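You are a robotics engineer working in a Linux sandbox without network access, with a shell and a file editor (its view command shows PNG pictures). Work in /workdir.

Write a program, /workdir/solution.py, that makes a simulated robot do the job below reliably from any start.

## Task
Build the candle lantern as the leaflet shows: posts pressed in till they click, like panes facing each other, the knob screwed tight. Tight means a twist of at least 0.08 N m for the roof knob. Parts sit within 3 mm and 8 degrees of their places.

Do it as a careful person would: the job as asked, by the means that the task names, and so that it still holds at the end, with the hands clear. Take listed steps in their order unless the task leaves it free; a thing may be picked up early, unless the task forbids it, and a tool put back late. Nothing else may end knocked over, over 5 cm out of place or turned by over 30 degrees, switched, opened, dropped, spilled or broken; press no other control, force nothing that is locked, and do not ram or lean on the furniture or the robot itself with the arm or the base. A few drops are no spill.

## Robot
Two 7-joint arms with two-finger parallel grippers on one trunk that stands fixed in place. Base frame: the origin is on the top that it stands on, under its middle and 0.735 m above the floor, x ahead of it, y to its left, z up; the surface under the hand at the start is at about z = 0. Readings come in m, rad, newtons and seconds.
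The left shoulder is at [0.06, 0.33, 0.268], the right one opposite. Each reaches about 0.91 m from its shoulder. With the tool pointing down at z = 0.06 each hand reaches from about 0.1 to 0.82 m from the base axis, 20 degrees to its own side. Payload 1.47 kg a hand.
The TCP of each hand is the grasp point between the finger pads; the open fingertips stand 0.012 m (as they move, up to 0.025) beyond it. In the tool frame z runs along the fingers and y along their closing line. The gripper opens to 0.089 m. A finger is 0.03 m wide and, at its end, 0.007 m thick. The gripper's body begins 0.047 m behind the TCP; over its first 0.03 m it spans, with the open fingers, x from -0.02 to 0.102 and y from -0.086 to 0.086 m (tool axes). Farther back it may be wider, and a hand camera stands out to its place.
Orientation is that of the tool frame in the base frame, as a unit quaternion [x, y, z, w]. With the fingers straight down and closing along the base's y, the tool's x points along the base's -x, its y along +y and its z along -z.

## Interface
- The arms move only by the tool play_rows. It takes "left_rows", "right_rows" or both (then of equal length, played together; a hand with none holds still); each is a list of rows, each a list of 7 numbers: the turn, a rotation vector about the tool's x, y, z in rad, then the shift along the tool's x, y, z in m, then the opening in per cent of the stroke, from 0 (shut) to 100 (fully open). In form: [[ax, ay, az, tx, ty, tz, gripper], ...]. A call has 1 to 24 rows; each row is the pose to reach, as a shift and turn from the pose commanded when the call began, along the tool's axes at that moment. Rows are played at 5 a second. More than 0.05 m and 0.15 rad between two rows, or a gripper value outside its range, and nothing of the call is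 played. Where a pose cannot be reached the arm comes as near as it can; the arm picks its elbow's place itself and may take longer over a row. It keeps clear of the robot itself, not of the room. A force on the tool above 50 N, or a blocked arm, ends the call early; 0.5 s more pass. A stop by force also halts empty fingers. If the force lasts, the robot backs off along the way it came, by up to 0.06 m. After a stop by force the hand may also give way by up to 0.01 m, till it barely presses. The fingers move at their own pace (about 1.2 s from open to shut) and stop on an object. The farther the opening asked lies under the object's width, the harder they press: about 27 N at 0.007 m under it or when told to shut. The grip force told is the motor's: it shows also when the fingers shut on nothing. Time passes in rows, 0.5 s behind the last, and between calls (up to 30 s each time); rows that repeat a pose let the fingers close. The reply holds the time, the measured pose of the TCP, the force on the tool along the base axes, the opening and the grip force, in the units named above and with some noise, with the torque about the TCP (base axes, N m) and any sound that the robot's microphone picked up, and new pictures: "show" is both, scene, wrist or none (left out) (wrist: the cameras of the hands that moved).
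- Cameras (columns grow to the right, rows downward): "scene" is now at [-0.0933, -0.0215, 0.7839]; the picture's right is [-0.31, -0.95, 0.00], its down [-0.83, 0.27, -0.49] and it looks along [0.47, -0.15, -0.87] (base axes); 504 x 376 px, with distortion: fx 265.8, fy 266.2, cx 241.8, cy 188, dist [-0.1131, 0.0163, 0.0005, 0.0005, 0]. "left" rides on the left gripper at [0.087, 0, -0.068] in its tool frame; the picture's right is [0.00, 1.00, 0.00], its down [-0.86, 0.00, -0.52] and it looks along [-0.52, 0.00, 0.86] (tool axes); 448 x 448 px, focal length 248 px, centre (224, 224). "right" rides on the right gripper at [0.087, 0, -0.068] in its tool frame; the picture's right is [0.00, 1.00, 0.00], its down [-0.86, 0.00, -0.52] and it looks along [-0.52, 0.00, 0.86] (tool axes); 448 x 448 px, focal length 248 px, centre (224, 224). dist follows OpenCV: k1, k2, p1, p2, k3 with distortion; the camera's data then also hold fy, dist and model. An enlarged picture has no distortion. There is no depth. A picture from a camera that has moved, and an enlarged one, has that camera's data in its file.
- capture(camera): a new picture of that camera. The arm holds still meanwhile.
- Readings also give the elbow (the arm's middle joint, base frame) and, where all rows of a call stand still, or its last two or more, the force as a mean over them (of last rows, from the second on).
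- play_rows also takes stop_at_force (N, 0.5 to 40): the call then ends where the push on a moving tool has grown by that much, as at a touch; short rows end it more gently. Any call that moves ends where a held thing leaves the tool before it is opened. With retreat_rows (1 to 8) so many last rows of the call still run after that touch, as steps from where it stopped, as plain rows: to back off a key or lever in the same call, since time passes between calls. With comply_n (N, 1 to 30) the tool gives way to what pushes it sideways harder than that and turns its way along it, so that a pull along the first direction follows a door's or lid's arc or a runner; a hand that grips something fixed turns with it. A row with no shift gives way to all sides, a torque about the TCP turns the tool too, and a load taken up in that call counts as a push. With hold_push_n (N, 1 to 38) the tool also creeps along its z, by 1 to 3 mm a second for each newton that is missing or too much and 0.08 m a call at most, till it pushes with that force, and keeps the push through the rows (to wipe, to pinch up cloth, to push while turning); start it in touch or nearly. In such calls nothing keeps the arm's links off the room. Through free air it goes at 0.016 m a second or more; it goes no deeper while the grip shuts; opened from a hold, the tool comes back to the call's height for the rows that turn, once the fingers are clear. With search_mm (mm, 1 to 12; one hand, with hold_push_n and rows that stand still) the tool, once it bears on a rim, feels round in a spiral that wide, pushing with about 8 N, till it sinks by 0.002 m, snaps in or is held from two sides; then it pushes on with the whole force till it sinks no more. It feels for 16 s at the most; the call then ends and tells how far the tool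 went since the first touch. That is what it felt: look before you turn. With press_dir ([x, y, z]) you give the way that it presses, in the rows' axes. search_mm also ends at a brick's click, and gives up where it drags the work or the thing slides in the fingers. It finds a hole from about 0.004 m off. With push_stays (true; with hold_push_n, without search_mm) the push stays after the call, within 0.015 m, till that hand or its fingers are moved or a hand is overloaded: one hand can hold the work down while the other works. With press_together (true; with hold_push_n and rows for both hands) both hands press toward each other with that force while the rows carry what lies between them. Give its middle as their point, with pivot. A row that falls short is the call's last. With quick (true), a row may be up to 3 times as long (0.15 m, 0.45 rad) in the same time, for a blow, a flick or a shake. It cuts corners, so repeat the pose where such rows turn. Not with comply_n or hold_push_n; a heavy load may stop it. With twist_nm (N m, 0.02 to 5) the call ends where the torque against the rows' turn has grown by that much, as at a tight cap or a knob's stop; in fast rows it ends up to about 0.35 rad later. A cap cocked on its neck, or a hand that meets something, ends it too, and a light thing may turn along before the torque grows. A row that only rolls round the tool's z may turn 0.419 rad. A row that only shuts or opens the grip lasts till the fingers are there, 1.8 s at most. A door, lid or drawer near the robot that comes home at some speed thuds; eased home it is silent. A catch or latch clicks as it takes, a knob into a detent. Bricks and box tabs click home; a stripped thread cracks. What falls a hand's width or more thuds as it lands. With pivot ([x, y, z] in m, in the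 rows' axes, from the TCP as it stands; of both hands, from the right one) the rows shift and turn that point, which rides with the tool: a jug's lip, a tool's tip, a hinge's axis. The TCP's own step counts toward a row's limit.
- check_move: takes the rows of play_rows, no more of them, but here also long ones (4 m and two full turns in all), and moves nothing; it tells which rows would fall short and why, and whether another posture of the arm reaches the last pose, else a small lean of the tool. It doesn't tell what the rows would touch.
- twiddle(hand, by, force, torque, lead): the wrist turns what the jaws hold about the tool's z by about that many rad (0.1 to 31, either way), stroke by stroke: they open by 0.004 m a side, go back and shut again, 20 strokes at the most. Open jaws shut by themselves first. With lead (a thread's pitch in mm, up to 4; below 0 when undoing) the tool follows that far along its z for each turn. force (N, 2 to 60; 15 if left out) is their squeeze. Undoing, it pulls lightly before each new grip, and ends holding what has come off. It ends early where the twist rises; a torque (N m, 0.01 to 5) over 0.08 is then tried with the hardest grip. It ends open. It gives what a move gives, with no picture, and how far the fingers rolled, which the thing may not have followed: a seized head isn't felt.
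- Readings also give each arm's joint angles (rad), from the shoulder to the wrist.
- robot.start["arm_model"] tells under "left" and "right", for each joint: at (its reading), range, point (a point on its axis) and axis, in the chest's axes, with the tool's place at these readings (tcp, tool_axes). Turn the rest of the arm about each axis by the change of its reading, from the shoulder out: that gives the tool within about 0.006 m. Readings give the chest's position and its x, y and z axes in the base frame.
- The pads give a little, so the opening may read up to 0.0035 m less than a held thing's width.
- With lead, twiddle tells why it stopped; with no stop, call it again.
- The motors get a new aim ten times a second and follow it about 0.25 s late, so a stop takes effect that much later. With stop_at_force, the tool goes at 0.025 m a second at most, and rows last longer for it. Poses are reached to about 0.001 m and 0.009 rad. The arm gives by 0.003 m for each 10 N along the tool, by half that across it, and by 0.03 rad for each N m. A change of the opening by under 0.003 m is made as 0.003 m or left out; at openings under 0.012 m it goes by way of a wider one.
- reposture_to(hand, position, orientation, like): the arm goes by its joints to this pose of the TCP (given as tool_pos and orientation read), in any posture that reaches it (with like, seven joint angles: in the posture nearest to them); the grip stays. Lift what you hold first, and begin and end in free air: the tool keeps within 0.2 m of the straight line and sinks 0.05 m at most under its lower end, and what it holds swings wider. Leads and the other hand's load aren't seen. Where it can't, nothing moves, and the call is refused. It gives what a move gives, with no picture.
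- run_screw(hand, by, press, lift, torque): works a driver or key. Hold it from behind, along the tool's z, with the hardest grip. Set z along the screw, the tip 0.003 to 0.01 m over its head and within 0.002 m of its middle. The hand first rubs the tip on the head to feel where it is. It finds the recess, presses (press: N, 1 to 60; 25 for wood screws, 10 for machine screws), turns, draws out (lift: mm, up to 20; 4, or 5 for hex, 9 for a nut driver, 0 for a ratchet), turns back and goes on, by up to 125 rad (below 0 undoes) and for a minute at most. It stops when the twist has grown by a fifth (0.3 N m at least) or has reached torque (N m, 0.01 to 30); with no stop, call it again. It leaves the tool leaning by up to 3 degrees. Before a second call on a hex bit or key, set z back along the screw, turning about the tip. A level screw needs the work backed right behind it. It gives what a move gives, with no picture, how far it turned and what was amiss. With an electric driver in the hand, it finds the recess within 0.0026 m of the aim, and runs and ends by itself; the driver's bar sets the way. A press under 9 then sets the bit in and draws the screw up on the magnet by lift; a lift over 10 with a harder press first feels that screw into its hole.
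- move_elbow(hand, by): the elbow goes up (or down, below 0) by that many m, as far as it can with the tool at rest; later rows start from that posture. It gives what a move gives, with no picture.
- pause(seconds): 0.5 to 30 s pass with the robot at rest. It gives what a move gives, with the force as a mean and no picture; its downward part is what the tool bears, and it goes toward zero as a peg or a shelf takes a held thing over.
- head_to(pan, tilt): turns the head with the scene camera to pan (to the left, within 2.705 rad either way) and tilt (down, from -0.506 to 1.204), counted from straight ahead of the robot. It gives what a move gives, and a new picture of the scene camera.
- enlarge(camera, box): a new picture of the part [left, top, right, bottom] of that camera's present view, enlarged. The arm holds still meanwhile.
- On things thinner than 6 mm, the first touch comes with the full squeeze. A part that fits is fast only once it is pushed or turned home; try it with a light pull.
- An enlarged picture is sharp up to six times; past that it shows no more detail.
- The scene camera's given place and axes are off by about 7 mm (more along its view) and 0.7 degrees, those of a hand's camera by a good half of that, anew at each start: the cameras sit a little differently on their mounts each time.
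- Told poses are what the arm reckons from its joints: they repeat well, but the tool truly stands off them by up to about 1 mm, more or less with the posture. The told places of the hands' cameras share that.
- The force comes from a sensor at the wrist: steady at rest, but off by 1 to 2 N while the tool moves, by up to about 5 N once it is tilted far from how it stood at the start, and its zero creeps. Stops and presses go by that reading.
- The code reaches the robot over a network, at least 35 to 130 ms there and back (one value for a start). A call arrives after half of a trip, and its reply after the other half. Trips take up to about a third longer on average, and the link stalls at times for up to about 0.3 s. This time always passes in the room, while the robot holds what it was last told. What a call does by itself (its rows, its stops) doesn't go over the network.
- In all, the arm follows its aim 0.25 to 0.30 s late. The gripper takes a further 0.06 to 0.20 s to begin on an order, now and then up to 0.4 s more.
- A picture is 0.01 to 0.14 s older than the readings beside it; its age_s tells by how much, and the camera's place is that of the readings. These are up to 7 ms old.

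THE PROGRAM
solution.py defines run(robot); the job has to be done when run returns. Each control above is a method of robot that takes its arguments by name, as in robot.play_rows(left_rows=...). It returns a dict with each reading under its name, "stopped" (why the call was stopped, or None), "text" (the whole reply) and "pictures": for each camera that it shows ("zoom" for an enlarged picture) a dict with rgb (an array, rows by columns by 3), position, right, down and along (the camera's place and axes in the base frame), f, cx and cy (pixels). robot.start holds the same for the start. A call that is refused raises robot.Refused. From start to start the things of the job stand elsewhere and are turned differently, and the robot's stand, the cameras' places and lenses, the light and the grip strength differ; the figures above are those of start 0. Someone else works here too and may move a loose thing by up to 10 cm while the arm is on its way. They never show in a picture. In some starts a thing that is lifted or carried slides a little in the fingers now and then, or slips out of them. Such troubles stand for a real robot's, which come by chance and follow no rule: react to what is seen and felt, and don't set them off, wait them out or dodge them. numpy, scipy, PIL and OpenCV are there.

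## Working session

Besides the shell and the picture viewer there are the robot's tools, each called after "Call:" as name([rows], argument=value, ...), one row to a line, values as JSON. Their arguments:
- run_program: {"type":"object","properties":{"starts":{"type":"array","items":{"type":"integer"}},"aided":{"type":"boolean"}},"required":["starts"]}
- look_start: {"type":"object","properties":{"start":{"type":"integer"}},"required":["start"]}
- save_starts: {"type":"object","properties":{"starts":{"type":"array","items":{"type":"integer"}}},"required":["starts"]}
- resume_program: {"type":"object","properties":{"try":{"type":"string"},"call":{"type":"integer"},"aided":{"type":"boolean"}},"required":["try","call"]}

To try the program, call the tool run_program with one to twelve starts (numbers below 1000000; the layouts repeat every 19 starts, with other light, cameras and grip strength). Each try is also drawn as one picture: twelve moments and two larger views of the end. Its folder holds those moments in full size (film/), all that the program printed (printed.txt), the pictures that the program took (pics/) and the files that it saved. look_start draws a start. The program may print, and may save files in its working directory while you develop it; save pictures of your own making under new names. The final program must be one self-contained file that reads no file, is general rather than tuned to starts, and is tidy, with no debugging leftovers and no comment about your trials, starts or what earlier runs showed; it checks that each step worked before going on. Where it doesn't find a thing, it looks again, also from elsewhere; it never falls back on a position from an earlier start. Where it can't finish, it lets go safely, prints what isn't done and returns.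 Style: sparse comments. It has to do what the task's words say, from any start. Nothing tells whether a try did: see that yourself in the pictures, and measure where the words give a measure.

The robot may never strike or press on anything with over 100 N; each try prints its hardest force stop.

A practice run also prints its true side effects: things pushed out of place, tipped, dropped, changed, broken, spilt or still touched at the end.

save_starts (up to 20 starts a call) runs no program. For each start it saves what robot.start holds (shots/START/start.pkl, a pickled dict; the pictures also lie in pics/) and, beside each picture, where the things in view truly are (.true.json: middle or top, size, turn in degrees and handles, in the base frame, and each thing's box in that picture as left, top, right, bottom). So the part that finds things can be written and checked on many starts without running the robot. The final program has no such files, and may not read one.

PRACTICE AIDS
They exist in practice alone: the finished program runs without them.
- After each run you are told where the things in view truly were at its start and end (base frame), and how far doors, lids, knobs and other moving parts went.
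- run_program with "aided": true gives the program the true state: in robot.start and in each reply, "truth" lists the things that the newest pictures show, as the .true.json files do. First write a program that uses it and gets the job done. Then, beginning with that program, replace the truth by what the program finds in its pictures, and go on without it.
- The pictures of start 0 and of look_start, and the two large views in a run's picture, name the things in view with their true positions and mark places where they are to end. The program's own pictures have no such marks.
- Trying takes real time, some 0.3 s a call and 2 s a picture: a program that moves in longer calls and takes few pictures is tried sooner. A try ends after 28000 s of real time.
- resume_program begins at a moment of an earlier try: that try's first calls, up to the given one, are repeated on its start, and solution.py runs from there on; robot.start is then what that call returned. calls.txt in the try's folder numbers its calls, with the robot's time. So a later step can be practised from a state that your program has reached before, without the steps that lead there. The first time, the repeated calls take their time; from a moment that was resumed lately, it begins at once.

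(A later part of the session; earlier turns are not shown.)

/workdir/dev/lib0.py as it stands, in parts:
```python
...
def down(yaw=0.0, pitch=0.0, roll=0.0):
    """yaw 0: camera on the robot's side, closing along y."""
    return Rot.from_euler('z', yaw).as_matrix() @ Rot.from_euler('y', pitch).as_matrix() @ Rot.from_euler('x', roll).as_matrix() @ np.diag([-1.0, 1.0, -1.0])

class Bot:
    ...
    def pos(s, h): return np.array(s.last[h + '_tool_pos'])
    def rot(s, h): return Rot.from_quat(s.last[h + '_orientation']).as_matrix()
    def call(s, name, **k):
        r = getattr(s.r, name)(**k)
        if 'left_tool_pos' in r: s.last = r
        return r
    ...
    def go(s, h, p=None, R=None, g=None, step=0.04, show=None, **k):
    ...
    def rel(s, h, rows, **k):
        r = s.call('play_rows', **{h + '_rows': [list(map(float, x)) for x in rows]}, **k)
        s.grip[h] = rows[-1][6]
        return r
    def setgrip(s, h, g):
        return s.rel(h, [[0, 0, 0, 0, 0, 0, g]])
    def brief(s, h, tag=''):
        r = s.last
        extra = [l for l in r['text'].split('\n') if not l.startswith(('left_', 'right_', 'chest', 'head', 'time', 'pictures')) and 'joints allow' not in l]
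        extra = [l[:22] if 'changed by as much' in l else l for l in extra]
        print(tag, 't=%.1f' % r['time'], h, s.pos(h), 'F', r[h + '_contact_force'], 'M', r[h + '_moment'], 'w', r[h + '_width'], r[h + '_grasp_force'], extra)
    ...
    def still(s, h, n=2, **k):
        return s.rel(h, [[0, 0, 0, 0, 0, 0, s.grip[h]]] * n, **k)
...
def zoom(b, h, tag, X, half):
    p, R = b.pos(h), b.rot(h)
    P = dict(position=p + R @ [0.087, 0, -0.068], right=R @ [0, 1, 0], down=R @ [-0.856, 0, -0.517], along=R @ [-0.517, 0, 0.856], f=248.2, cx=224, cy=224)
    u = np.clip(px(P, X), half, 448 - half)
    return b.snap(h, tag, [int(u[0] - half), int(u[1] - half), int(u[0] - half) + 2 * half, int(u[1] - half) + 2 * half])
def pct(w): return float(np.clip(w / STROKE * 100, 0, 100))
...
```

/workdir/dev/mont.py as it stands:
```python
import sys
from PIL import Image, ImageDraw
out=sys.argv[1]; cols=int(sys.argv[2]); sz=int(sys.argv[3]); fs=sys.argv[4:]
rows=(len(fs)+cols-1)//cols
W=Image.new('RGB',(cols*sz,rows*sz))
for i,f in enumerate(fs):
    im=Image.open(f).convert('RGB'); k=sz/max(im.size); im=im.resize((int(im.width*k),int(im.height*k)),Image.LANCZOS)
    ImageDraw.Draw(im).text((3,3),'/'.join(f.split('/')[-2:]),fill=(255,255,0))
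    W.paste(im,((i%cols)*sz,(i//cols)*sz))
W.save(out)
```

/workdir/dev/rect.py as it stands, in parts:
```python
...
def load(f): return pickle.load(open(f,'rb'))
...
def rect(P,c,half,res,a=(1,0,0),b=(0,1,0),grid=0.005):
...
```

```bash
cd /workdir/runs/006_start1; head -10 printed.txt | cut -c1-170; tail -1 calls.txt; python3 ../../dev/mont.py ../../v/b.png 4 448 g0.png g1.png pane_face.png pane0_1.png lpane.png lpane2.png pane1_2.png pane1_3.png roof2.png roof5.png lknob.png knob3.png
```

```text
REACH t=216.5 left [0.339  0.1919 0.4084] F [1.2, -0.3, 0.5] M [0.1, 0.13, -0.14] w 0.0887 0.1 ['left hand out of reach, approached as far as the arm can: row 13 (row 13:
grip pane t=244.7 right [ 0.62   -0.091   0.1057] F [0.3, 2.2, -0.7] M [0.24, 0.09, 0.08] w 0.0032 25.0 []
lift t=246.1 right [ 0.6197 -0.0932  0.138 ] F [0.3, 0.0, -1.1] M [0.0, 0.04, 0.01] w 0.0027 25.2 []
REACH t=252.0 left [0.4927 0.1597 0.2767] F [1.1, 0.0, 0.4] M [0.04, 0.16, -0.08] w 0.0887 0.0 ['left hand out of reach, approached as far as the arm can: row 10 (row 10:
above t=261.6 right [ 0.4613 -0.0708  0.2378] F [0.0, -0.4, -0.9] M [0.05, 0.0, 0.02] w 0.0027 24.6 []
enter t=265.6 right [ 0.4607 -0.0709  0.2064] F [0.0, -0.2, -1.0] M [0.03, 0.01, 0.02] w 0.0027 25.0 []
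down t=270.1 right [ 0.4614 -0.0704  0.1254] F [0.0, -0.2, -0.1] M [-0.04, 0.03, 0.01] w 0.0027 24.7 ['stopped in row 18 (rig']
grip pane t=284.5 right [0.7347 0.0387 0.1056] F [-0.7, 2.1, -0.5] M [0.23, 0.03, -0.05] w 0.0032 25.0 []
lift t=285.9 right [0.7351 0.0375 0.1388] F [-0.1, -0.4, -0.8] M [0.04, -0.05, 0.01] w 0.0027 25.0 []
above t=293.9 right [0.4607 0.0135 0.2377] F [0.2, -0.4, -0.9] M [0.04, -0.01, 0.02] w 0.0027 25.5 []
375 435.8 s play_rows
```

View /workdir/v/b.png

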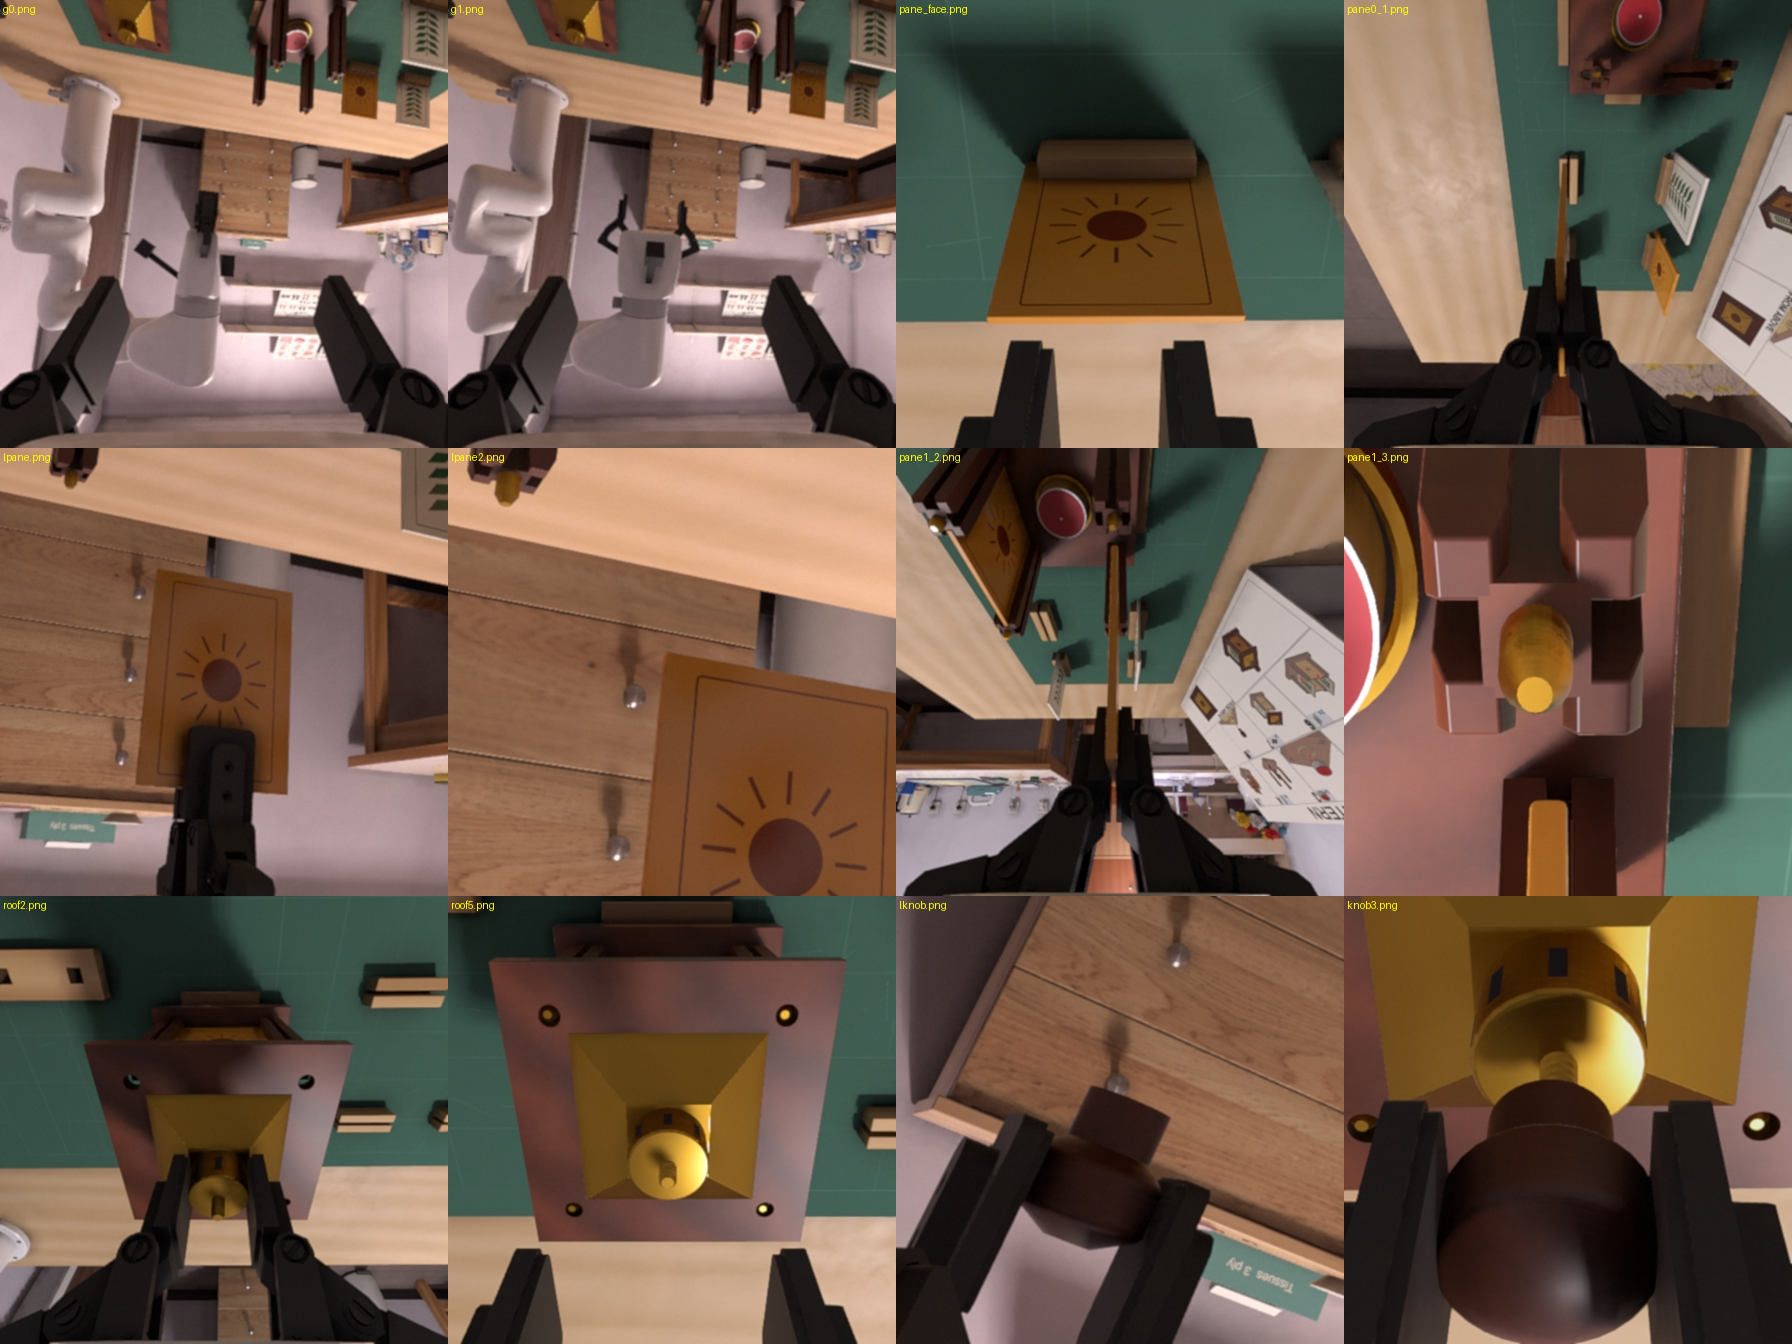

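```bash
cd /workdir/dev && cat > e5.py <<'EOF'
def run(robot):
    b = Bot(robot); h = 'right'; b.grip[h] = 0
    B = np.array([0.461, -0.029, 0.029])
    for i in range(4):
        r = b.call('twiddle', hand=h, by=12.0, force=15, torque=0.12, lead=1.0); b.brief(h, 'tw'); print(b.last['right_joint angles'], Rot.from_matrix(b.rot(h) @ down().T).as_rotvec())
        zoom(b, h, 'tw%d' % i, b.pos(h) - [0, 0, 0.035], 60)
        if 'twist' in r['text']: break
EOF
cat lib0.py e5.py > ../solution.py; python3 - <<'EOF'
from rect import *
o=[]
for t in ('g0','g1','g2'):
    P,r=load(f'/workdir/runs/006_start1/{t}.pkl')
    o.append(rect(P,np.array(r['right_tool_pos'])+[0,0,0.1],0.15,0.0005,a=(1,0,0),b=(0,0,1),grid=0.02))
cv2.imwrite('/workdir/v/a.png',np.hstack(o))
EOF
```

```text
(no output)
```

Call:
resume_program(try="runs/006_start1", call=375)

```text
start 1: the program ran to its end; ended at 598 s after 8 calls; force stops 0; side effects: none; picture: runs/007_start1/film.png
truly, at the start (base frame, m): red candle middle [0.207, 0.115, 0.018], turned -81.0 degrees; orange lantern pane middle [0.62, -0.092, 0.059], turned 0.0 degrees; orange lantern pane middle [0.735, 0.038, 0.059], turned 0.0 degrees; white lantern pane middle [0.735, -0.092, 0.059], turned 0.0 degrees; white lantern pane middle [0.62, 0.038, 0.059], turned 0.0 degrees; lantern roof middle [0.2, -0.08, 0.035], turned 0.0 degrees; lantern post middle [0.16, 0.055, 0.071], turned 0.0 degrees; lantern post middle [0.22, 0.055, 0.071], turned 0.0 degrees; lantern post middle [0.28, 0.055, 0.071], turned 0.0 degrees; lantern post middle [0.34, 0.055, 0.071], turned 0.0 degrees; roof knob middle [0.359, 0.186, 0.016], turned -4.0 degrees; lantern base middle [0.46, -0.03, 0.022], turned 0.0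 degrees; green work board middle [0.46, -0.02, 0.014], turned 0.0 degrees; lantern leaflet middle [0.751, 0.265, 0.133], turned 1.0 degrees
truly, at the end (base frame, m): orange lantern pane middle [0.462, -0.071, 0.079], turned 0.0 degrees; white lantern pane middle [0.42, -0.029, 0.079], turned -90.0 degrees; white lantern pane middle [0.503, -0.03, 0.079], turned -90.0 degrees; lantern roof middle [0.461, -0.029, 0.155], turned 1.0 degrees; lantern post middle [0.419, -0.071, 0.077], turned 0.0 degrees; lantern post middle [0.419, 0.013, 0.077], turned 0.0 degrees; lantern post middle [0.503, -0.071, 0.077], turned 0.0 degrees; lantern post middle [0.503, 0.013, 0.077], turned 0.0 degrees; roof knob middle [0.461, -0.029, 0.187], turned -1.0 degrees; lantern base middle [0.461, -0.029, 0.022], turned 0.0 degrees; green work board middle [0.46, -0.02, 0.014], turned 0.0 degrees; lantern leaflet middle [0.751, 0.265, 0.133], turned 1.0 degrees
tw t=478.6 right [ 0.4616 -0.0292  0.2121] F [-0.2, 0.1, -0.3] M [-0.03, -0.01, 0.0] w 0.0411 0.0 ['fingers rolled: 12.008', 'strokes: 5']
[1.342, 0.169, -0.742, 1.932, 0.127, 1.096, 1.552] [0.0049 0.0098 2.1383]
tw t=530.5 right [ 0.4619 -0.0296  0.2119] F [0.0, -0.1, -0.4] M [0.0, 0.02, -0.01] w 0.0405 0.0 ['fingers rolled: 12.008', 'strokes: 6']
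[1.318, 0.166, -0.716, 1.932, 0.12, 1.096, 0.991] [0.0083 0.0111 2.704 ]
tw t=581.6 right [ 0.4616 -0.0298  0.2094] F [0.1, 0.1, -0.5] M [-0.04, 0.03, -0.01] w 0.0411 0.1 ['fingers rolled: 12.008', 'strokes: 6']
[0.81, 0.126, -0.169, 1.946, 0.009, 1.075, 0.258] [ 0.0028 -0.0197 -2.7632]
tw t=597.9 right [ 0.4612 -0.0289  0.2083] F [0.2, -0.2, -0.4] M [0.02, 0.02, -0.01] w 0.0411 0.0 ['fingers rolled: 1.78', 'strokes: 3', 'stopped: the twist at the wrist rose to the torque asked for']
[0.792, 0.129, -0.148, 1.943, 0.003, 1.079, 1.182] [-0.0108  0.0216  2.603 ]
```

View /workdir/v/a.png

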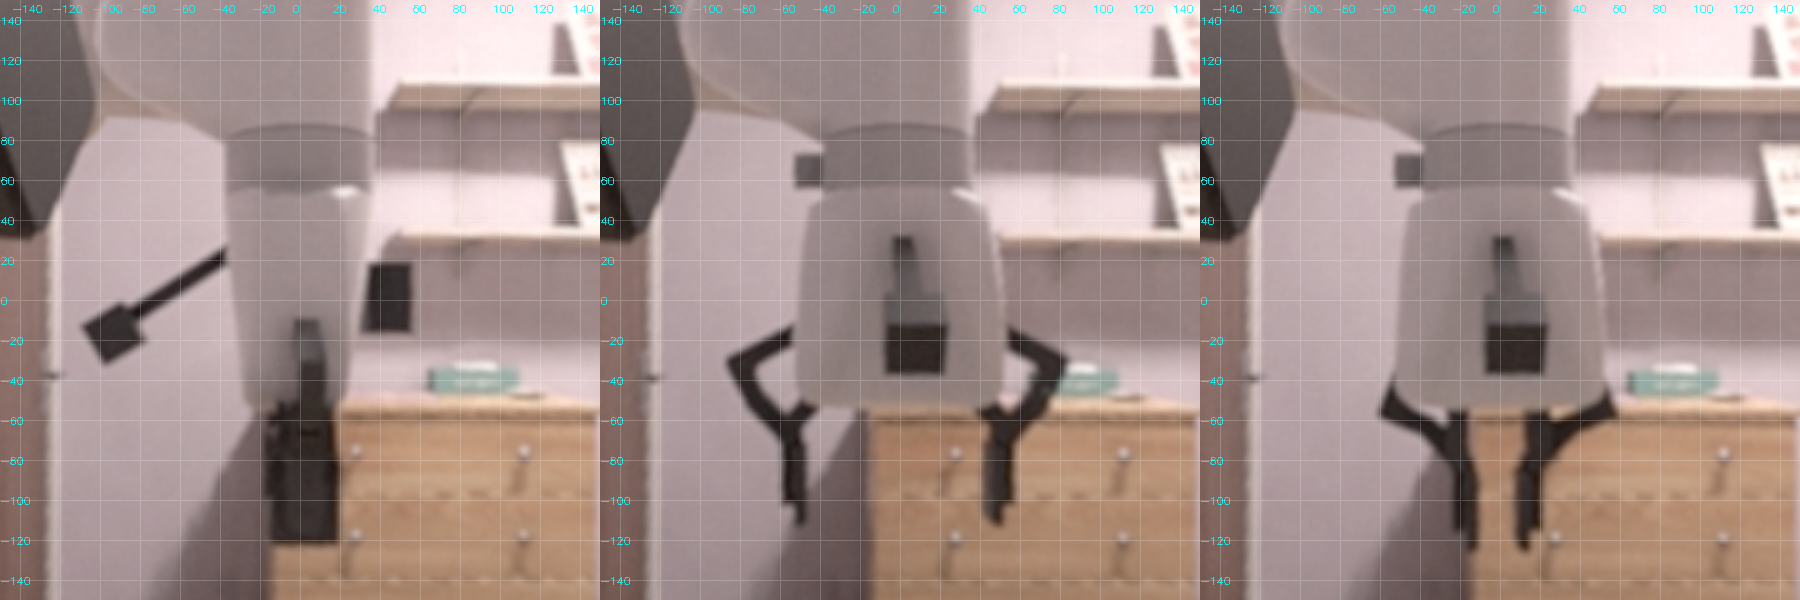

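```bash
cd /workdir; python3 -c "
import json
for i in range(19):
    for c in ['scene','left','right']:
        t=[t for t in json.load(open(f'shots/{i}/pics/000_{c}.true.json'))['things'] if 'leaflet' in t['name']]
        if t: print(i,t[0]['centre'],t[0]['size'],t[0]['yaw']); break
"; python3 dev/mont.py v/b.png 4 448 shots/{7,11,13,15,17,18,8,6}/pics/000_left.png shots/{13,18}/pics/000_scene.png shots/{13,18}/pics/000_right.png
```

```text
1 [0.751, 0.265, 0.133] [0.42, 0.193, 0.265] 1.0
5 [0.817, 0.242, 0.133] [0.42, 0.193, 0.265] 0.0
7 [0.758, 0.26, 0.133] [0.42, 0.193, 0.265] 4.0
12 [0.775, 0.25, 0.133] [0.42, 0.193, 0.265] -1.0
14 [0.738, 0.264, 0.133] [0.42, 0.193, 0.265] 0.0
17 [0.81, 0.269, 0.133] [0.42, 0.193, 0.265] 2.0
```

View /workdir/v/b.png

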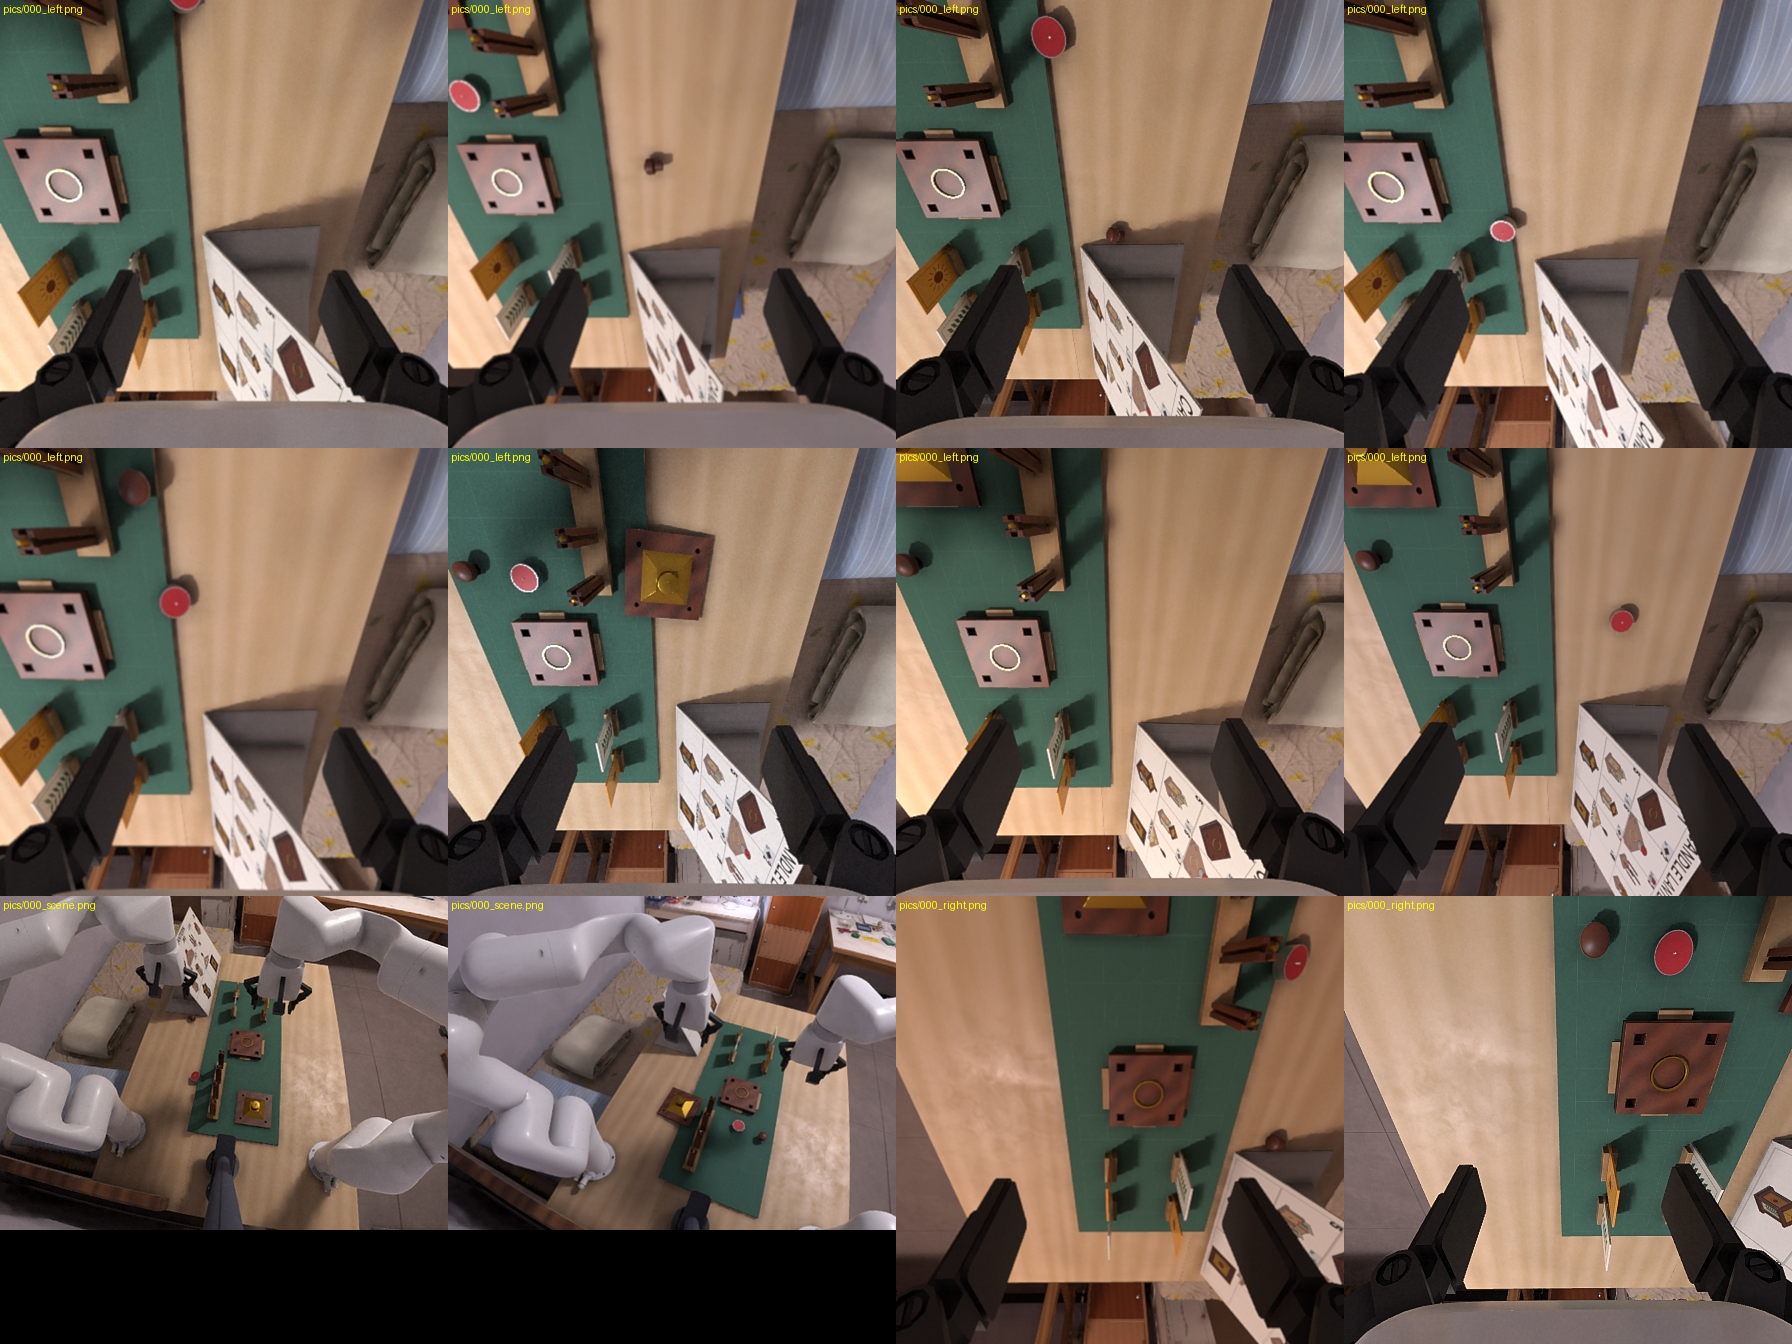

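```bash
cd /workdir/dev && cat > e6.py <<'EOF'
def run(robot):
    b = Bot(robot); h = 'right'
    T0 = robot.start['truth']
    T0 = T0['things'] if isinstance(T0, dict) else T0
    def truth(name, near):
        r = b.call('capture', camera=h)
        T = r['truth']; T = T['things'] if isinstance(T, dict) else T
        c = [t for t in T if name in t['name']]
        if not c or min(np.linalg.norm(np.array(t['centre']) - near) for t in c) > 0.05:
            r = b.call('capture', camera='scene'); T = r['truth']; T = T['things'] if isinstance(T, dict) else T
            c += [t for t in T if name in t['name']]
        if not c: print('   not seen', name); return None
        return min(c, key=lambda t: np.linalg.norm(np.array(t['centre']) - near))
    def fetch(name, c0, dz, R, w, shut):
        c = np.array(c0)
        b.go(h, [b.pos(h)[0], b.pos(h)[1], 0.25])
        b.go(h, [min(c[0], 0.68), c[1], 0.25], R, pct(w))
        for k in range(3):
            b.go(h, c + [0, 0, dz + 0.06], R)
            t = truth(name, c)
            if t is None: return None
            if np.linalg.norm(np.array(t['centre']) - c) > 0.003: print('!! MOVED(a)', name, c, t['centre'], t['yaw'], t['tilt']); c = np.array(t['centre']); b.go(h, b.pos(h) + [0, 0, 0.08]); b.go(h, [c[0], c[1], b.pos(h)[2]]); continue
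            b.go(h, c + [0, 0, dz], R, stop_at_force=10)
            t = truth(name, c)
            if t is None: return None
            if np.linalg.norm(np.array(t['centre']) - c) > 0.003: print('!! MOVED(b)', name, c, t['centre'], t['yaw'], t['tilt']); c = np.array(t['centre']); b.go(h, b.pos(h) + [0, 0, 0.14]); b.go(h, [c[0], c[1], b.pos(h)[2]]); continue
            break
        b.setgrip(h, pct(shut)); off = b.rot(h).T @ (c - b.pos(h))
        b.go(h, b.pos(h) + [0, 0, 0.03], step=0.015)
        r = b.go(h, [min(c[0], 0.68), c[1], 0.255], R)
        return off
    def check(name, off, tag):
        e = b.pos(h) + b.rot(h) @ off; t = truth(name, e)
        if t is None: b.brief(h, '!! LOST ' + name); return None
        d = b.rot(h).T @ (np.array(t['centre']) - e)
        if np.linalg.norm(d) > 0.0022 or t['tilt'] > 1: b.brief(h, '!! SLIP %s %s %s c %s yaw %s tilt %s' % (name, tag, d * 1000, t['centre'], t['yaw'], t['tilt']))
        return off + d if np.linalg.norm(d) < 0.03 else None
    def carry(name, off, C, R, dz, w, press=False):
        if off is None: return
        off = check(name, off, 'lifted')
        if off is None: b.setgrip(h, pct(w)); return
        b.go(h, [*(C - R @ off)[:2], 0.255], R)
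        b.go(h, C - R @ off + [0, 0, dz], R)
        o2 = check(name, off, 'above')
        if o2 is None: b.setgrip(h, pct(w)); return
        if np.linalg.norm(o2 - off) > 0.002: off = o2
        b.go(h, C - R @ off + [0, 0, dz], R)
        b.go(h, C - R @ off - [0, 0, 0.004], R, step=0.005, stop_at_force=6)
        if press:
            for f in (14, 20, 26, 32, 38):
                r = b.still(h, 5, hold_push_n=f)
                if 'snap' in r['text']: print('   snap at', f, r[h + '_contact_force']); break
            b.rel(h, [[0, 0, 0, 0, 0, -f / 2400, 0]])
        b.setgrip(h, pct(w)); b.go(h, b.pos(h) + [0, 0, 0.06])
        t = truth(name, C)
        if t is None or np.linalg.norm(np.array(t['centre']) - C) > 0.003: print('!! NOT SEATED', name, t and (t['centre'], t['yaw'], t['tilt']))
    get = lambda n: sorted([np.array(t['centre']) for t in T0 if n in t['name']], key=lambda c: -c[0])
    B = get('base')[0] * [1, 1, 0]
    b.go('left', [0.27, 0.42, 0.33])
    R = down(-np.pi / 2)
    carry('candle', fetch('candle', get('candle')[0], 0.022, R, 0.06, 0.034), B + [0, 0, 0.038], R, 0.015, 0.055)
    for c, (sx, sy) in zip(get('post'), ((1, 1), (1, -1), (-1, 1), (-1, -1))):
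        carry('post', fetch('post', c, 0.017, down(), 0.04, 0), B + [0.042 * sx, 0.042 * sy, 0.077], down(), 0.02, 0.04, True)
    for name, yaw in (('orange', 0), ('white', -np.pi / 2)):
        for c, sg in zip(get(name), (1, -1)):
            pitch = -0.5 if c[0] > 0.7 else 0
            carry(name, fetch(name, c, 0.047, down(0, pitch), 0.03, 0), B + ([0, 0.042 * sg, 0.079] if yaw == 0 else [0.042 * sg, 0, 0.079]), down(yaw, pitch), 0.112, 0.025)
    carry('lantern roof', fetch('lantern roof', get('lantern roof')[0], 0.027, R, 0.05, 0), B + [0, 0, 0.155], R, 0.014, 0.05)
    carry('knob', fetch('knob', get('knob')[0], 0.02, R, 0.05, 0), B + [0, 0, 0.193], R, 0.012, 0.05)
EOF
cat lib0.py e6.py > ../solution.py
```

```text
(no output)
```

Call:
run_program(starts=[3,6,9,10,14,16], aided=true)

```text
start 3: the program ran to its end; ended at 280 s after 211 calls; force stops 0; side effects: none; picture: runs/008_start3/film.png
truly, at the start (base frame, m): red candle middle [0.229, 0.196, 0.009], turned -53.0 degrees; orange lantern pane middle [0.62, -0.092, 0.059], turned 0.0 degrees; orange lantern pane middle [0.735, 0.038, 0.059], turned 0.0 degrees; white lantern pane middle [0.735, -0.092, 0.059], turned 0.0 degrees; white lantern pane middle [0.62, 0.038, 0.059], turned 0.0 degrees; lantern roof middle [0.2, -0.08, 0.035], turned 0.0 degrees; lantern post middle [0.16, 0.055, 0.071], turned 0.0 degrees; lantern post middle [0.22, 0.055, 0.071], turned 0.0 degrees; lantern post middle [0.28, 0.055, 0.071], turned 0.0 degrees; lantern post middle [0.34, 0.055, 0.071], turned 0.0 degrees; roof knob middle [0.325, -0.13, 0.025], turned 0.0 degrees; lantern base middle [0.46, -0.03, 0.022], turned 0.0 degrees; green work board middle [0.46, -0.02,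 0.014], turned 0.0 degrees
truly, at the end (base frame, m): orange lantern pane middle [0.46, -0.072, 0.079], turned 0.0 degrees; orange lantern pane middle [0.46, 0.012, 0.079], turned 0.0 degrees; white lantern pane middle [0.503, -0.03, 0.079], turned -90.0 degrees; white lantern pane middle [0.418, -0.029, 0.079], turned -90.0 degrees; lantern roof middle [0.46, -0.03, 0.155], turned 0.0 degrees; lantern post middle [0.418, -0.072, 0.077], turned 0.0 degrees; lantern post middle [0.418, 0.012, 0.077], turned 0.0 degrees; lantern post middle [0.502, -0.072, 0.077], turned 0.0 degrees; lantern post middle [0.502, 0.012, 0.077], turned 0.0 degrees; roof knob middle [0.46, -0.03, 0.193], turned 0.0 degrees; lantern base middle [0.46, -0.03, 0.022], turned 0.0 degrees; green work board middle [0.46, -0.02, 0.014], turned 0.0 degrees
   snap at 20 [-5.5, -5.1, 19.2]
   snap at 20 [-5.8, -6.2, 19.4]
!! SLIP post above [ 1.2339 -0.968   1.6045] c [0.416, 0.012, 0.095] yaw 0.0 tilt 0 t=94.4 right [0.4162 0.0125 0.1129] F [-0.1, 0.0, -0.6] M [0.01, 0.01, 0.01] w 0.018 27.8 []
   snap at 14 [-5.0, -5.6, 13.5]
   snap at 26 [-12.1, -9.8, 24.9]

start 6: the program ran to its end; ended at 262 s after 214 calls; force stops 0; side effects: none; picture: runs/008_start6/film.png
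truly, at the start (base frame, m): red candle middle [0.418, 0.247, 0.009], turned 97.0 degrees; orange lantern pane middle [0.62, -0.092, 0.059], turned 0.0 degrees; orange lantern pane middle [0.735, 0.038, 0.059], turned 0.0 degrees; white lantern pane middle [0.735, -0.092, 0.059], turned 0.0 degrees; white lantern pane middle [0.62, 0.038, 0.059], turned 0.0 degrees; lantern roof middle [0.2, -0.08, 0.035], turned 0.0 degrees; lantern post middle [0.16, 0.055, 0.071], turned 0.0 degrees; lantern post middle [0.22, 0.055, 0.071], turned 0.0 degrees; lantern post middle [0.28, 0.055, 0.071], turned 0.0 degrees; lantern post middle [0.34, 0.055, 0.071], turned 0.0 degrees; roof knob middle [0.325, -0.13, 0.025], turned 0.0 degrees; lantern base middle [0.46, -0.03, 0.022], turned 0.0 degrees; green work board middle [0.46, -0.02, 0.014], turned 0.0 degrees
truly, at the end (base frame, m): red candle middle [0.459, -0.03, 0.04], turned 99.0 degrees; orange lantern pane middle [0.461, -0.071, 0.081], turned -1.0 degrees; orange lantern pane middle [0.462, 0.012, 0.081], turned -1.0 degrees; white lantern pane middle [0.635, -0.026, 0.011], turned -102.0 degrees; lantern roof middle [0.459, -0.029, 0.165], turned 1.0 degrees; lantern post middle [0.419, -0.071, 0.081], turned 0.0 degrees; lantern post middle [0.42, 0.013, 0.081], turned -1.0 degrees; lantern post middle [0.503, -0.072, 0.078], turned 0.0 degrees; lantern post middle [0.503, 0.012, 0.078], turned -1.0 degrees; roof knob middle [0.461, -0.029, 0.203], turned 0.0 degrees; lantern base middle [0.459, -0.03, 0.024], turned -1.0 degrees; green work board middle [0.46, -0.02, 0.014], turned 0.0 degrees
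   snap at 26 [-6.7, -7.4, 25.8]
   snap at 14 [-3.6, -3.0, 12.2]
   snap at 14 [-2.1, -2.8, 13.1]
!! NOT SEATED white ([0.503, -0.029, 0.079], -90.0, 0)
!! NOT SEATED lantern roof ([0.459, -0.03, 0.165], 0.0, 2)
!! NOT SEATED knob ([0.461, -0.029, 0.203], 0.0, 2)

start 9: the program ran to its end; ended at 249 s after 205 calls; force stops 0; side effects: none; picture: runs/008_start9/film.png
truly, at the start (base frame, m): red candle middle [0.335, -0.05, 0.018], turned 0.0 degrees; orange lantern pane middle [0.62, -0.092, 0.059], turned 0.0 degrees; orange lantern pane middle [0.735, 0.038, 0.059], turned 0.0 degrees; white lantern pane middle [0.735, -0.092, 0.059], turned 0.0 degrees; white lantern pane middle [0.62, 0.038, 0.059], turned 0.0 degrees; lantern roof middle [0.2, -0.08, 0.035], turned 0.0 degrees; lantern post middle [0.16, 0.055, 0.071], turned 0.0 degrees; lantern post middle [0.22, 0.055, 0.071], turned 0.0 degrees; lantern post middle [0.28, 0.055, 0.071], turned 0.0 degrees; lantern post middle [0.34, 0.055, 0.071], turned 0.0 degrees; roof knob middle [0.348, 0.154, 0.016], turned -86.0 degrees; lantern base middle [0.46, -0.03, 0.022], turned 0.0 degrees; green work board middle [0.46, -0.02, 0.014], turned 0.0 degrees
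truly, at the end (base frame, m): red candle middle [0.46, -0.029, 0.038], turned 0.0 degrees; orange lantern pane middle [0.461, -0.072, 0.079], turned 0.0 degrees; orange lantern pane middle [0.461, 0.012, 0.079], turned 0.0 degrees; white lantern pane middle [0.503, -0.029, 0.079], turned -90.0 degrees; white lantern pane middle [0.419, -0.029, 0.079], turned -90.0 degrees; lantern roof middle [0.199, -0.08, 0.035], turned 0.0 degrees; lantern post middle [0.419, -0.072, 0.077], turned 0.0 degrees; lantern post middle [0.419, 0.012, 0.077], turned 0.0 degrees; lantern post middle [0.503, -0.072, 0.077], turned 0.0 degrees; lantern post middle [0.503, 0.012, 0.077], turned 0.0 degrees; roof knob middle [0.486, -0.033, 0.053], turned -92.0 degrees; lantern base middle [0.461, -0.03, 0.022], turned 0.0 degrees; green work board middle [0.46, -0.02, 0.014], turned 0.0 degrees
   snap at 14 [-6.2, -4.4, 13.5]
   snap at 14 [-2.2, -3.2, 13.6]
   snap at 14 [-2.9, -2.7, 13.5]
!! SLIP white lifted [-1.1837  1.1214 -1.5017] c [0.62, 0.038, 0.209] yaw 0.0 tilt 0 t=203.8 right [0.6191 0.0379 0.2549] F [0.0, 0.1, -0.3] M [-0.02, 0.01, 0.0] w 0.0029 25.0 []
!! SLIP white above [0.9223 0.6741 2.6048] c [0.42, -0.029, 0.189] yaw -90.0 tilt 0 t=207.9 right [ 0.4195 -0.0287  0.2375] F [0.2, 0.1, -0.2] M [-0.02, 0.03, 0.0] w 0.0029 24.0 []
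STOP stopped in row 1 (right hand): the held thing left the tool; the commanded pose is now the measured one
!! SLIP lantern roof lifted [ 0.1555 -1.0238 42.3052] c [0.199, -0.08, 0.035] yaw 0.0 tilt 0 t=227.3 right [ 0.1996 -0.08    0.1041] F [0.4, 0.0, -0.1] M [0.0, 0.05, 0.0] w 0.0 18.7 ['stopped in row 1 (right hand): the held thing left the tool; the commanded pose is now the measured one']
!! NOT SEATED knob ([0.486, -0.033, 0.053], -92.0, 105)

start 10: the program ran to its end; ended at 262 s after 211 calls; force stops 0; side effects: none; picture: runs/008_start10/film.png
truly, at the start (base frame, m): red candle middle [0.152, 0.22, 0.009], turned -38.0 degrees; orange lantern pane middle [0.62, -0.092, 0.059], turned 0.0 degrees; orange lantern pane middle [0.735, 0.038, 0.059], turned 0.0 degrees; white lantern pane middle [0.735, -0.092, 0.059], turned 0.0 degrees; white lantern pane middle [0.62, 0.038, 0.059], turned 0.0 degrees; lantern roof middle [0.2, -0.08, 0.035], turned 0.0 degrees; lantern post middle [0.16, 0.055, 0.071], turned 0.0 degrees; lantern post middle [0.22, 0.055, 0.071], turned 0.0 degrees; lantern post middle [0.28, 0.055, 0.071], turned 0.0 degrees; lantern post middle [0.34, 0.055, 0.071], turned 0.0 degrees; roof knob middle [0.325, -0.13, 0.025], turned 0.0 degrees; lantern base middle [0.46, -0.03, 0.022], turned 0.0 degrees; green work board middle [0.46, -0.02, 0.014], turned 0.0 degrees
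truly, at the end (base frame, m): orange lantern pane middle [0.46, -0.071, 0.079], turned 0.0 degrees; orange lantern pane middle [0.46, 0.012, 0.079], turned 0.0 degrees; white lantern pane middle [0.419, -0.029, 0.079], turned -90.0 degrees; lantern roof middle [0.46, -0.03, 0.155], turned 0.0 degrees; lantern post middle [0.418, -0.071, 0.077], turned 0.0 degrees; lantern post middle [0.419, 0.013, 0.077], turned 0.0 degrees; lantern post middle [0.502, -0.072, 0.077], turned 0.0 degrees; lantern post middle [0.503, 0.012, 0.077], turned 0.0 degrees; roof knob middle [0.46, -0.03, 0.193], turned 0.0 degrees; lantern base middle [0.461, -0.029, 0.022], turned 0.0 degrees; green work board middle [0.46, -0.02, 0.014], turned 0.0 degrees
   snap at 14 [-4.1, -3.5, 13.1]
   snap at 14 [-4.2, -4.1, 13.8]
   snap at 14 [-1.9, -1.2, 13.2]
!! SLIP orange above [1.047  0.0006 2.7286] c [0.461, 0.013, 0.188] yaw 0.0 tilt 2 t=138.9 right [0.4594 0.0137 0.2389] F [0.8, -0.5, -0.9] M [0.08, 0.05, 0.03] w 0.0027 24.7 []

start 14: the program ran to its end; ended at 246 s after 211 calls; force stops 0; side effects: none; picture: runs/008_start14/film.png
truly, at the start (base frame, m): red candle middle [0.335, -0.05, 0.018], turned 0.0 degrees; orange lantern pane middle [0.62, -0.092, 0.059], turned 0.0 degrees; orange lantern pane middle [0.735, 0.038, 0.059], turned 0.0 degrees; white lantern pane middle [0.735, -0.092, 0.059], turned 0.0 degrees; white lantern pane middle [0.62, 0.038, 0.059], turned 0.0 degrees; lantern roof middle [0.2, -0.08, 0.035], turned 0.0 degrees; lantern post middle [0.16, 0.055, 0.071], turned 0.0 degrees; lantern post middle [0.22, 0.055, 0.071], turned 0.0 degrees; lantern post middle [0.28, 0.055, 0.071], turned 0.0 degrees; lantern post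 middle [0.34, 0.055, 0.071], turned 0.0 degrees; roof knob middle [0.331, 0.213, 0.016], turned -116.0 degrees; lantern base middle [0.46, -0.03, 0.022], turned 0.0 degrees; green work board middle [0.46, -0.02, 0.014], turned 0.0 degrees; lantern leaflet middle [0.738, 0.264, 0.133], turned 0.0 degrees
truly, at the end (base frame, m): red candle middle [0.371, 0.019, 0.018], turned 0.0 degrees; orange lantern pane middle [0.459, -0.072, 0.079], turned 0.0 degrees; orange lantern pane middle [0.459, 0.013, 0.079], turned -1.0 degrees; white lantern pane middle [0.434, -0.029, 0.048], turned -90.0 degrees; white lantern pane middle [0.417, -0.03, 0.115], turned -90.0 degrees; lantern roof middle [0.472, -0.028, 0.172], turned 0.0 degrees; lantern post middle [0.418, -0.072, 0.077], turned 0.0 degrees; lantern post middle [0.417, 0.013, 0.077], turned 0.0 degrees; lantern post middle [0.502, -0.071, 0.077], turned 0.0 degrees; lantern post middle [0.502, 0.013, 0.077], turned 0.0 degrees; roof knob middle [0.483, -0.125, 0.039], turned -3.0 degrees; lantern base middle [0.46, -0.029, 0.022], turned 0.0 degrees; green work board middle [0.46, -0.02, 0.014], turned 0.0 degrees; lantern leaflet middle [0.738, 0.264, 0.133], turned 0.0 degrees
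!! MOVED(a) candle [ 0.335 -0.05   0.018] [0.371, 0.019, 0.018] 0.0 0
!! SLIP candle lifted [ -1.1155   8.1822 202.2752] c [0.371, 0.019, 0.018] yaw 0.0 tilt 0 t=20.9 right [0.371  0.0191 0.2553] F [0.1, 0.0, 0.2] M [0.0, 0.01, 0.0] w 0.0339 0.1 []
   snap at 20 [-6.3, -7.2, 18.7]
   snap at 20 [-7.6, -4.5, 18.5]
   snap at 14 [-5.1, -4.7, 12.3]
   snap at 20 [-4.1, -5.2, 18.1]
!! NOT SEATED white ([0.502, -0.019, 0.166], -90.0, 18)
!! NOT SEATED white ([0.434, -0.03, 0.048], -90.0, 90)
!! SLIP lantern roof above [-0.1953 -0.8415 -1.307 ] c [0.462, -0.029, 0.182] yaw 1.0 tilt 8 t=222.7 right [ 0.4626 -0.0286  0.2074] F [-0.1, -2.0, 16.4] M [0.1, 0.71, 0.11] w 0.0291 28.3 []
!! NOT SEATED lantern roof ([0.465, -0.028, 0.177], 0.0, 18)
!! SLIP knob above [0.9597 0.0839 0.5987] c [0.462, -0.028, 0.209] yaw -117.0 tilt 3 t=242.0 right [ 0.4623 -0.0292  0.2301] F [-0.1, 0.3, 6.6] M [-0.09, -0.14, 0.01] w 0.0277 28.1 []
!! NOT SEATED knob ([0.466, -0.107, 0.143], -3.0, 19)

start 16: the program ran to its end; ended at 267 s after 217 calls; force stops 0; side effects: none; picture: runs/008_start16/film.png
truly, at the start (base frame, m): red candle middle [0.381, 0.185, 0.009], turned 98.0 degrees; orange lantern pane middle [0.62, -0.092, 0.059], turned 0.0 degrees; orange lantern pane middle [0.735, 0.038, 0.059], turned 0.0 degrees; white lantern pane middle [0.735, -0.092, 0.059], turned 0.0 degrees; white lantern pane middle [0.62, 0.038, 0.059], turned 0.0 degrees; lantern roof middle [0.2, -0.08, 0.035], turned 0.0 degrees; lantern post middle [0.16, 0.055, 0.071], turned 0.0 degrees; lantern post middle [0.22, 0.055, 0.071], turned 0.0 degrees; lantern post middle [0.28, 0.055, 0.071], turned 0.0 degrees; lantern post middle [0.34, 0.055, 0.071], turned 0.0 degrees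; roof knob middle [0.325, -0.13, 0.025], turned 0.0 degrees; lantern base middle [0.46, -0.03, 0.022], turned 0.0 degrees; green work board middle [0.46, -0.02, 0.014], turned 0.0 degrees
truly, at the end (base frame, m): red candle middle [0.462, -0.029, 0.038], turned 101.0 degrees; orange lantern pane middle [0.461, -0.072, 0.079], turned 0.0 degrees; orange lantern pane middle [0.234, 0.039, 0.025], turned 160.0 degrees; white lantern pane middle [0.303, -0.012, 0.018], turned -56.0 degrees; lantern roof middle [0.46, -0.03, 0.155], turned 0.0 degrees; lantern post middle [0.419, -0.071, 0.077], turned 0.0 degrees; lantern post middle [0.419, 0.013, 0.077], turned 0.0 degrees; lantern post middle [0.503, -0.071, 0.077], turned 0.0 degrees; lantern post middle [0.503, 0.013, 0.077], turned 0.0 degrees; roof knob middle [0.46, -0.03, 0.193], turned 1.0 degrees; lantern base middle [0.461, -0.029, 0.022], turned 0.0 degrees; green work board middle [0.46, -0.02, 0.014], turned 0.0 degrees
   snap at 14 [-5.5, -5.7, 12.7]
!! SLIP post above [-0.1662  0.489   2.4013] c [0.502, -0.071, 0.095] yaw 0.0 tilt 0 t=64.9 right [ 0.5017 -0.0714  0.1143] F [-0.3, 0.3, -0.7] M [-0.05, -0.04, 0.0] w 0.0181 27.9 []
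   snap at 20 [-5.9, -3.2, 19.7]
   snap at 26 [-15.0, -9.7, 26.0]
!! NOT SEATED orange ([0.472, 0.011, 0.166], 2.0, 18)
!! NOT SEATED white ([0.503, -0.03, 0.079], -90.0, 0)
```

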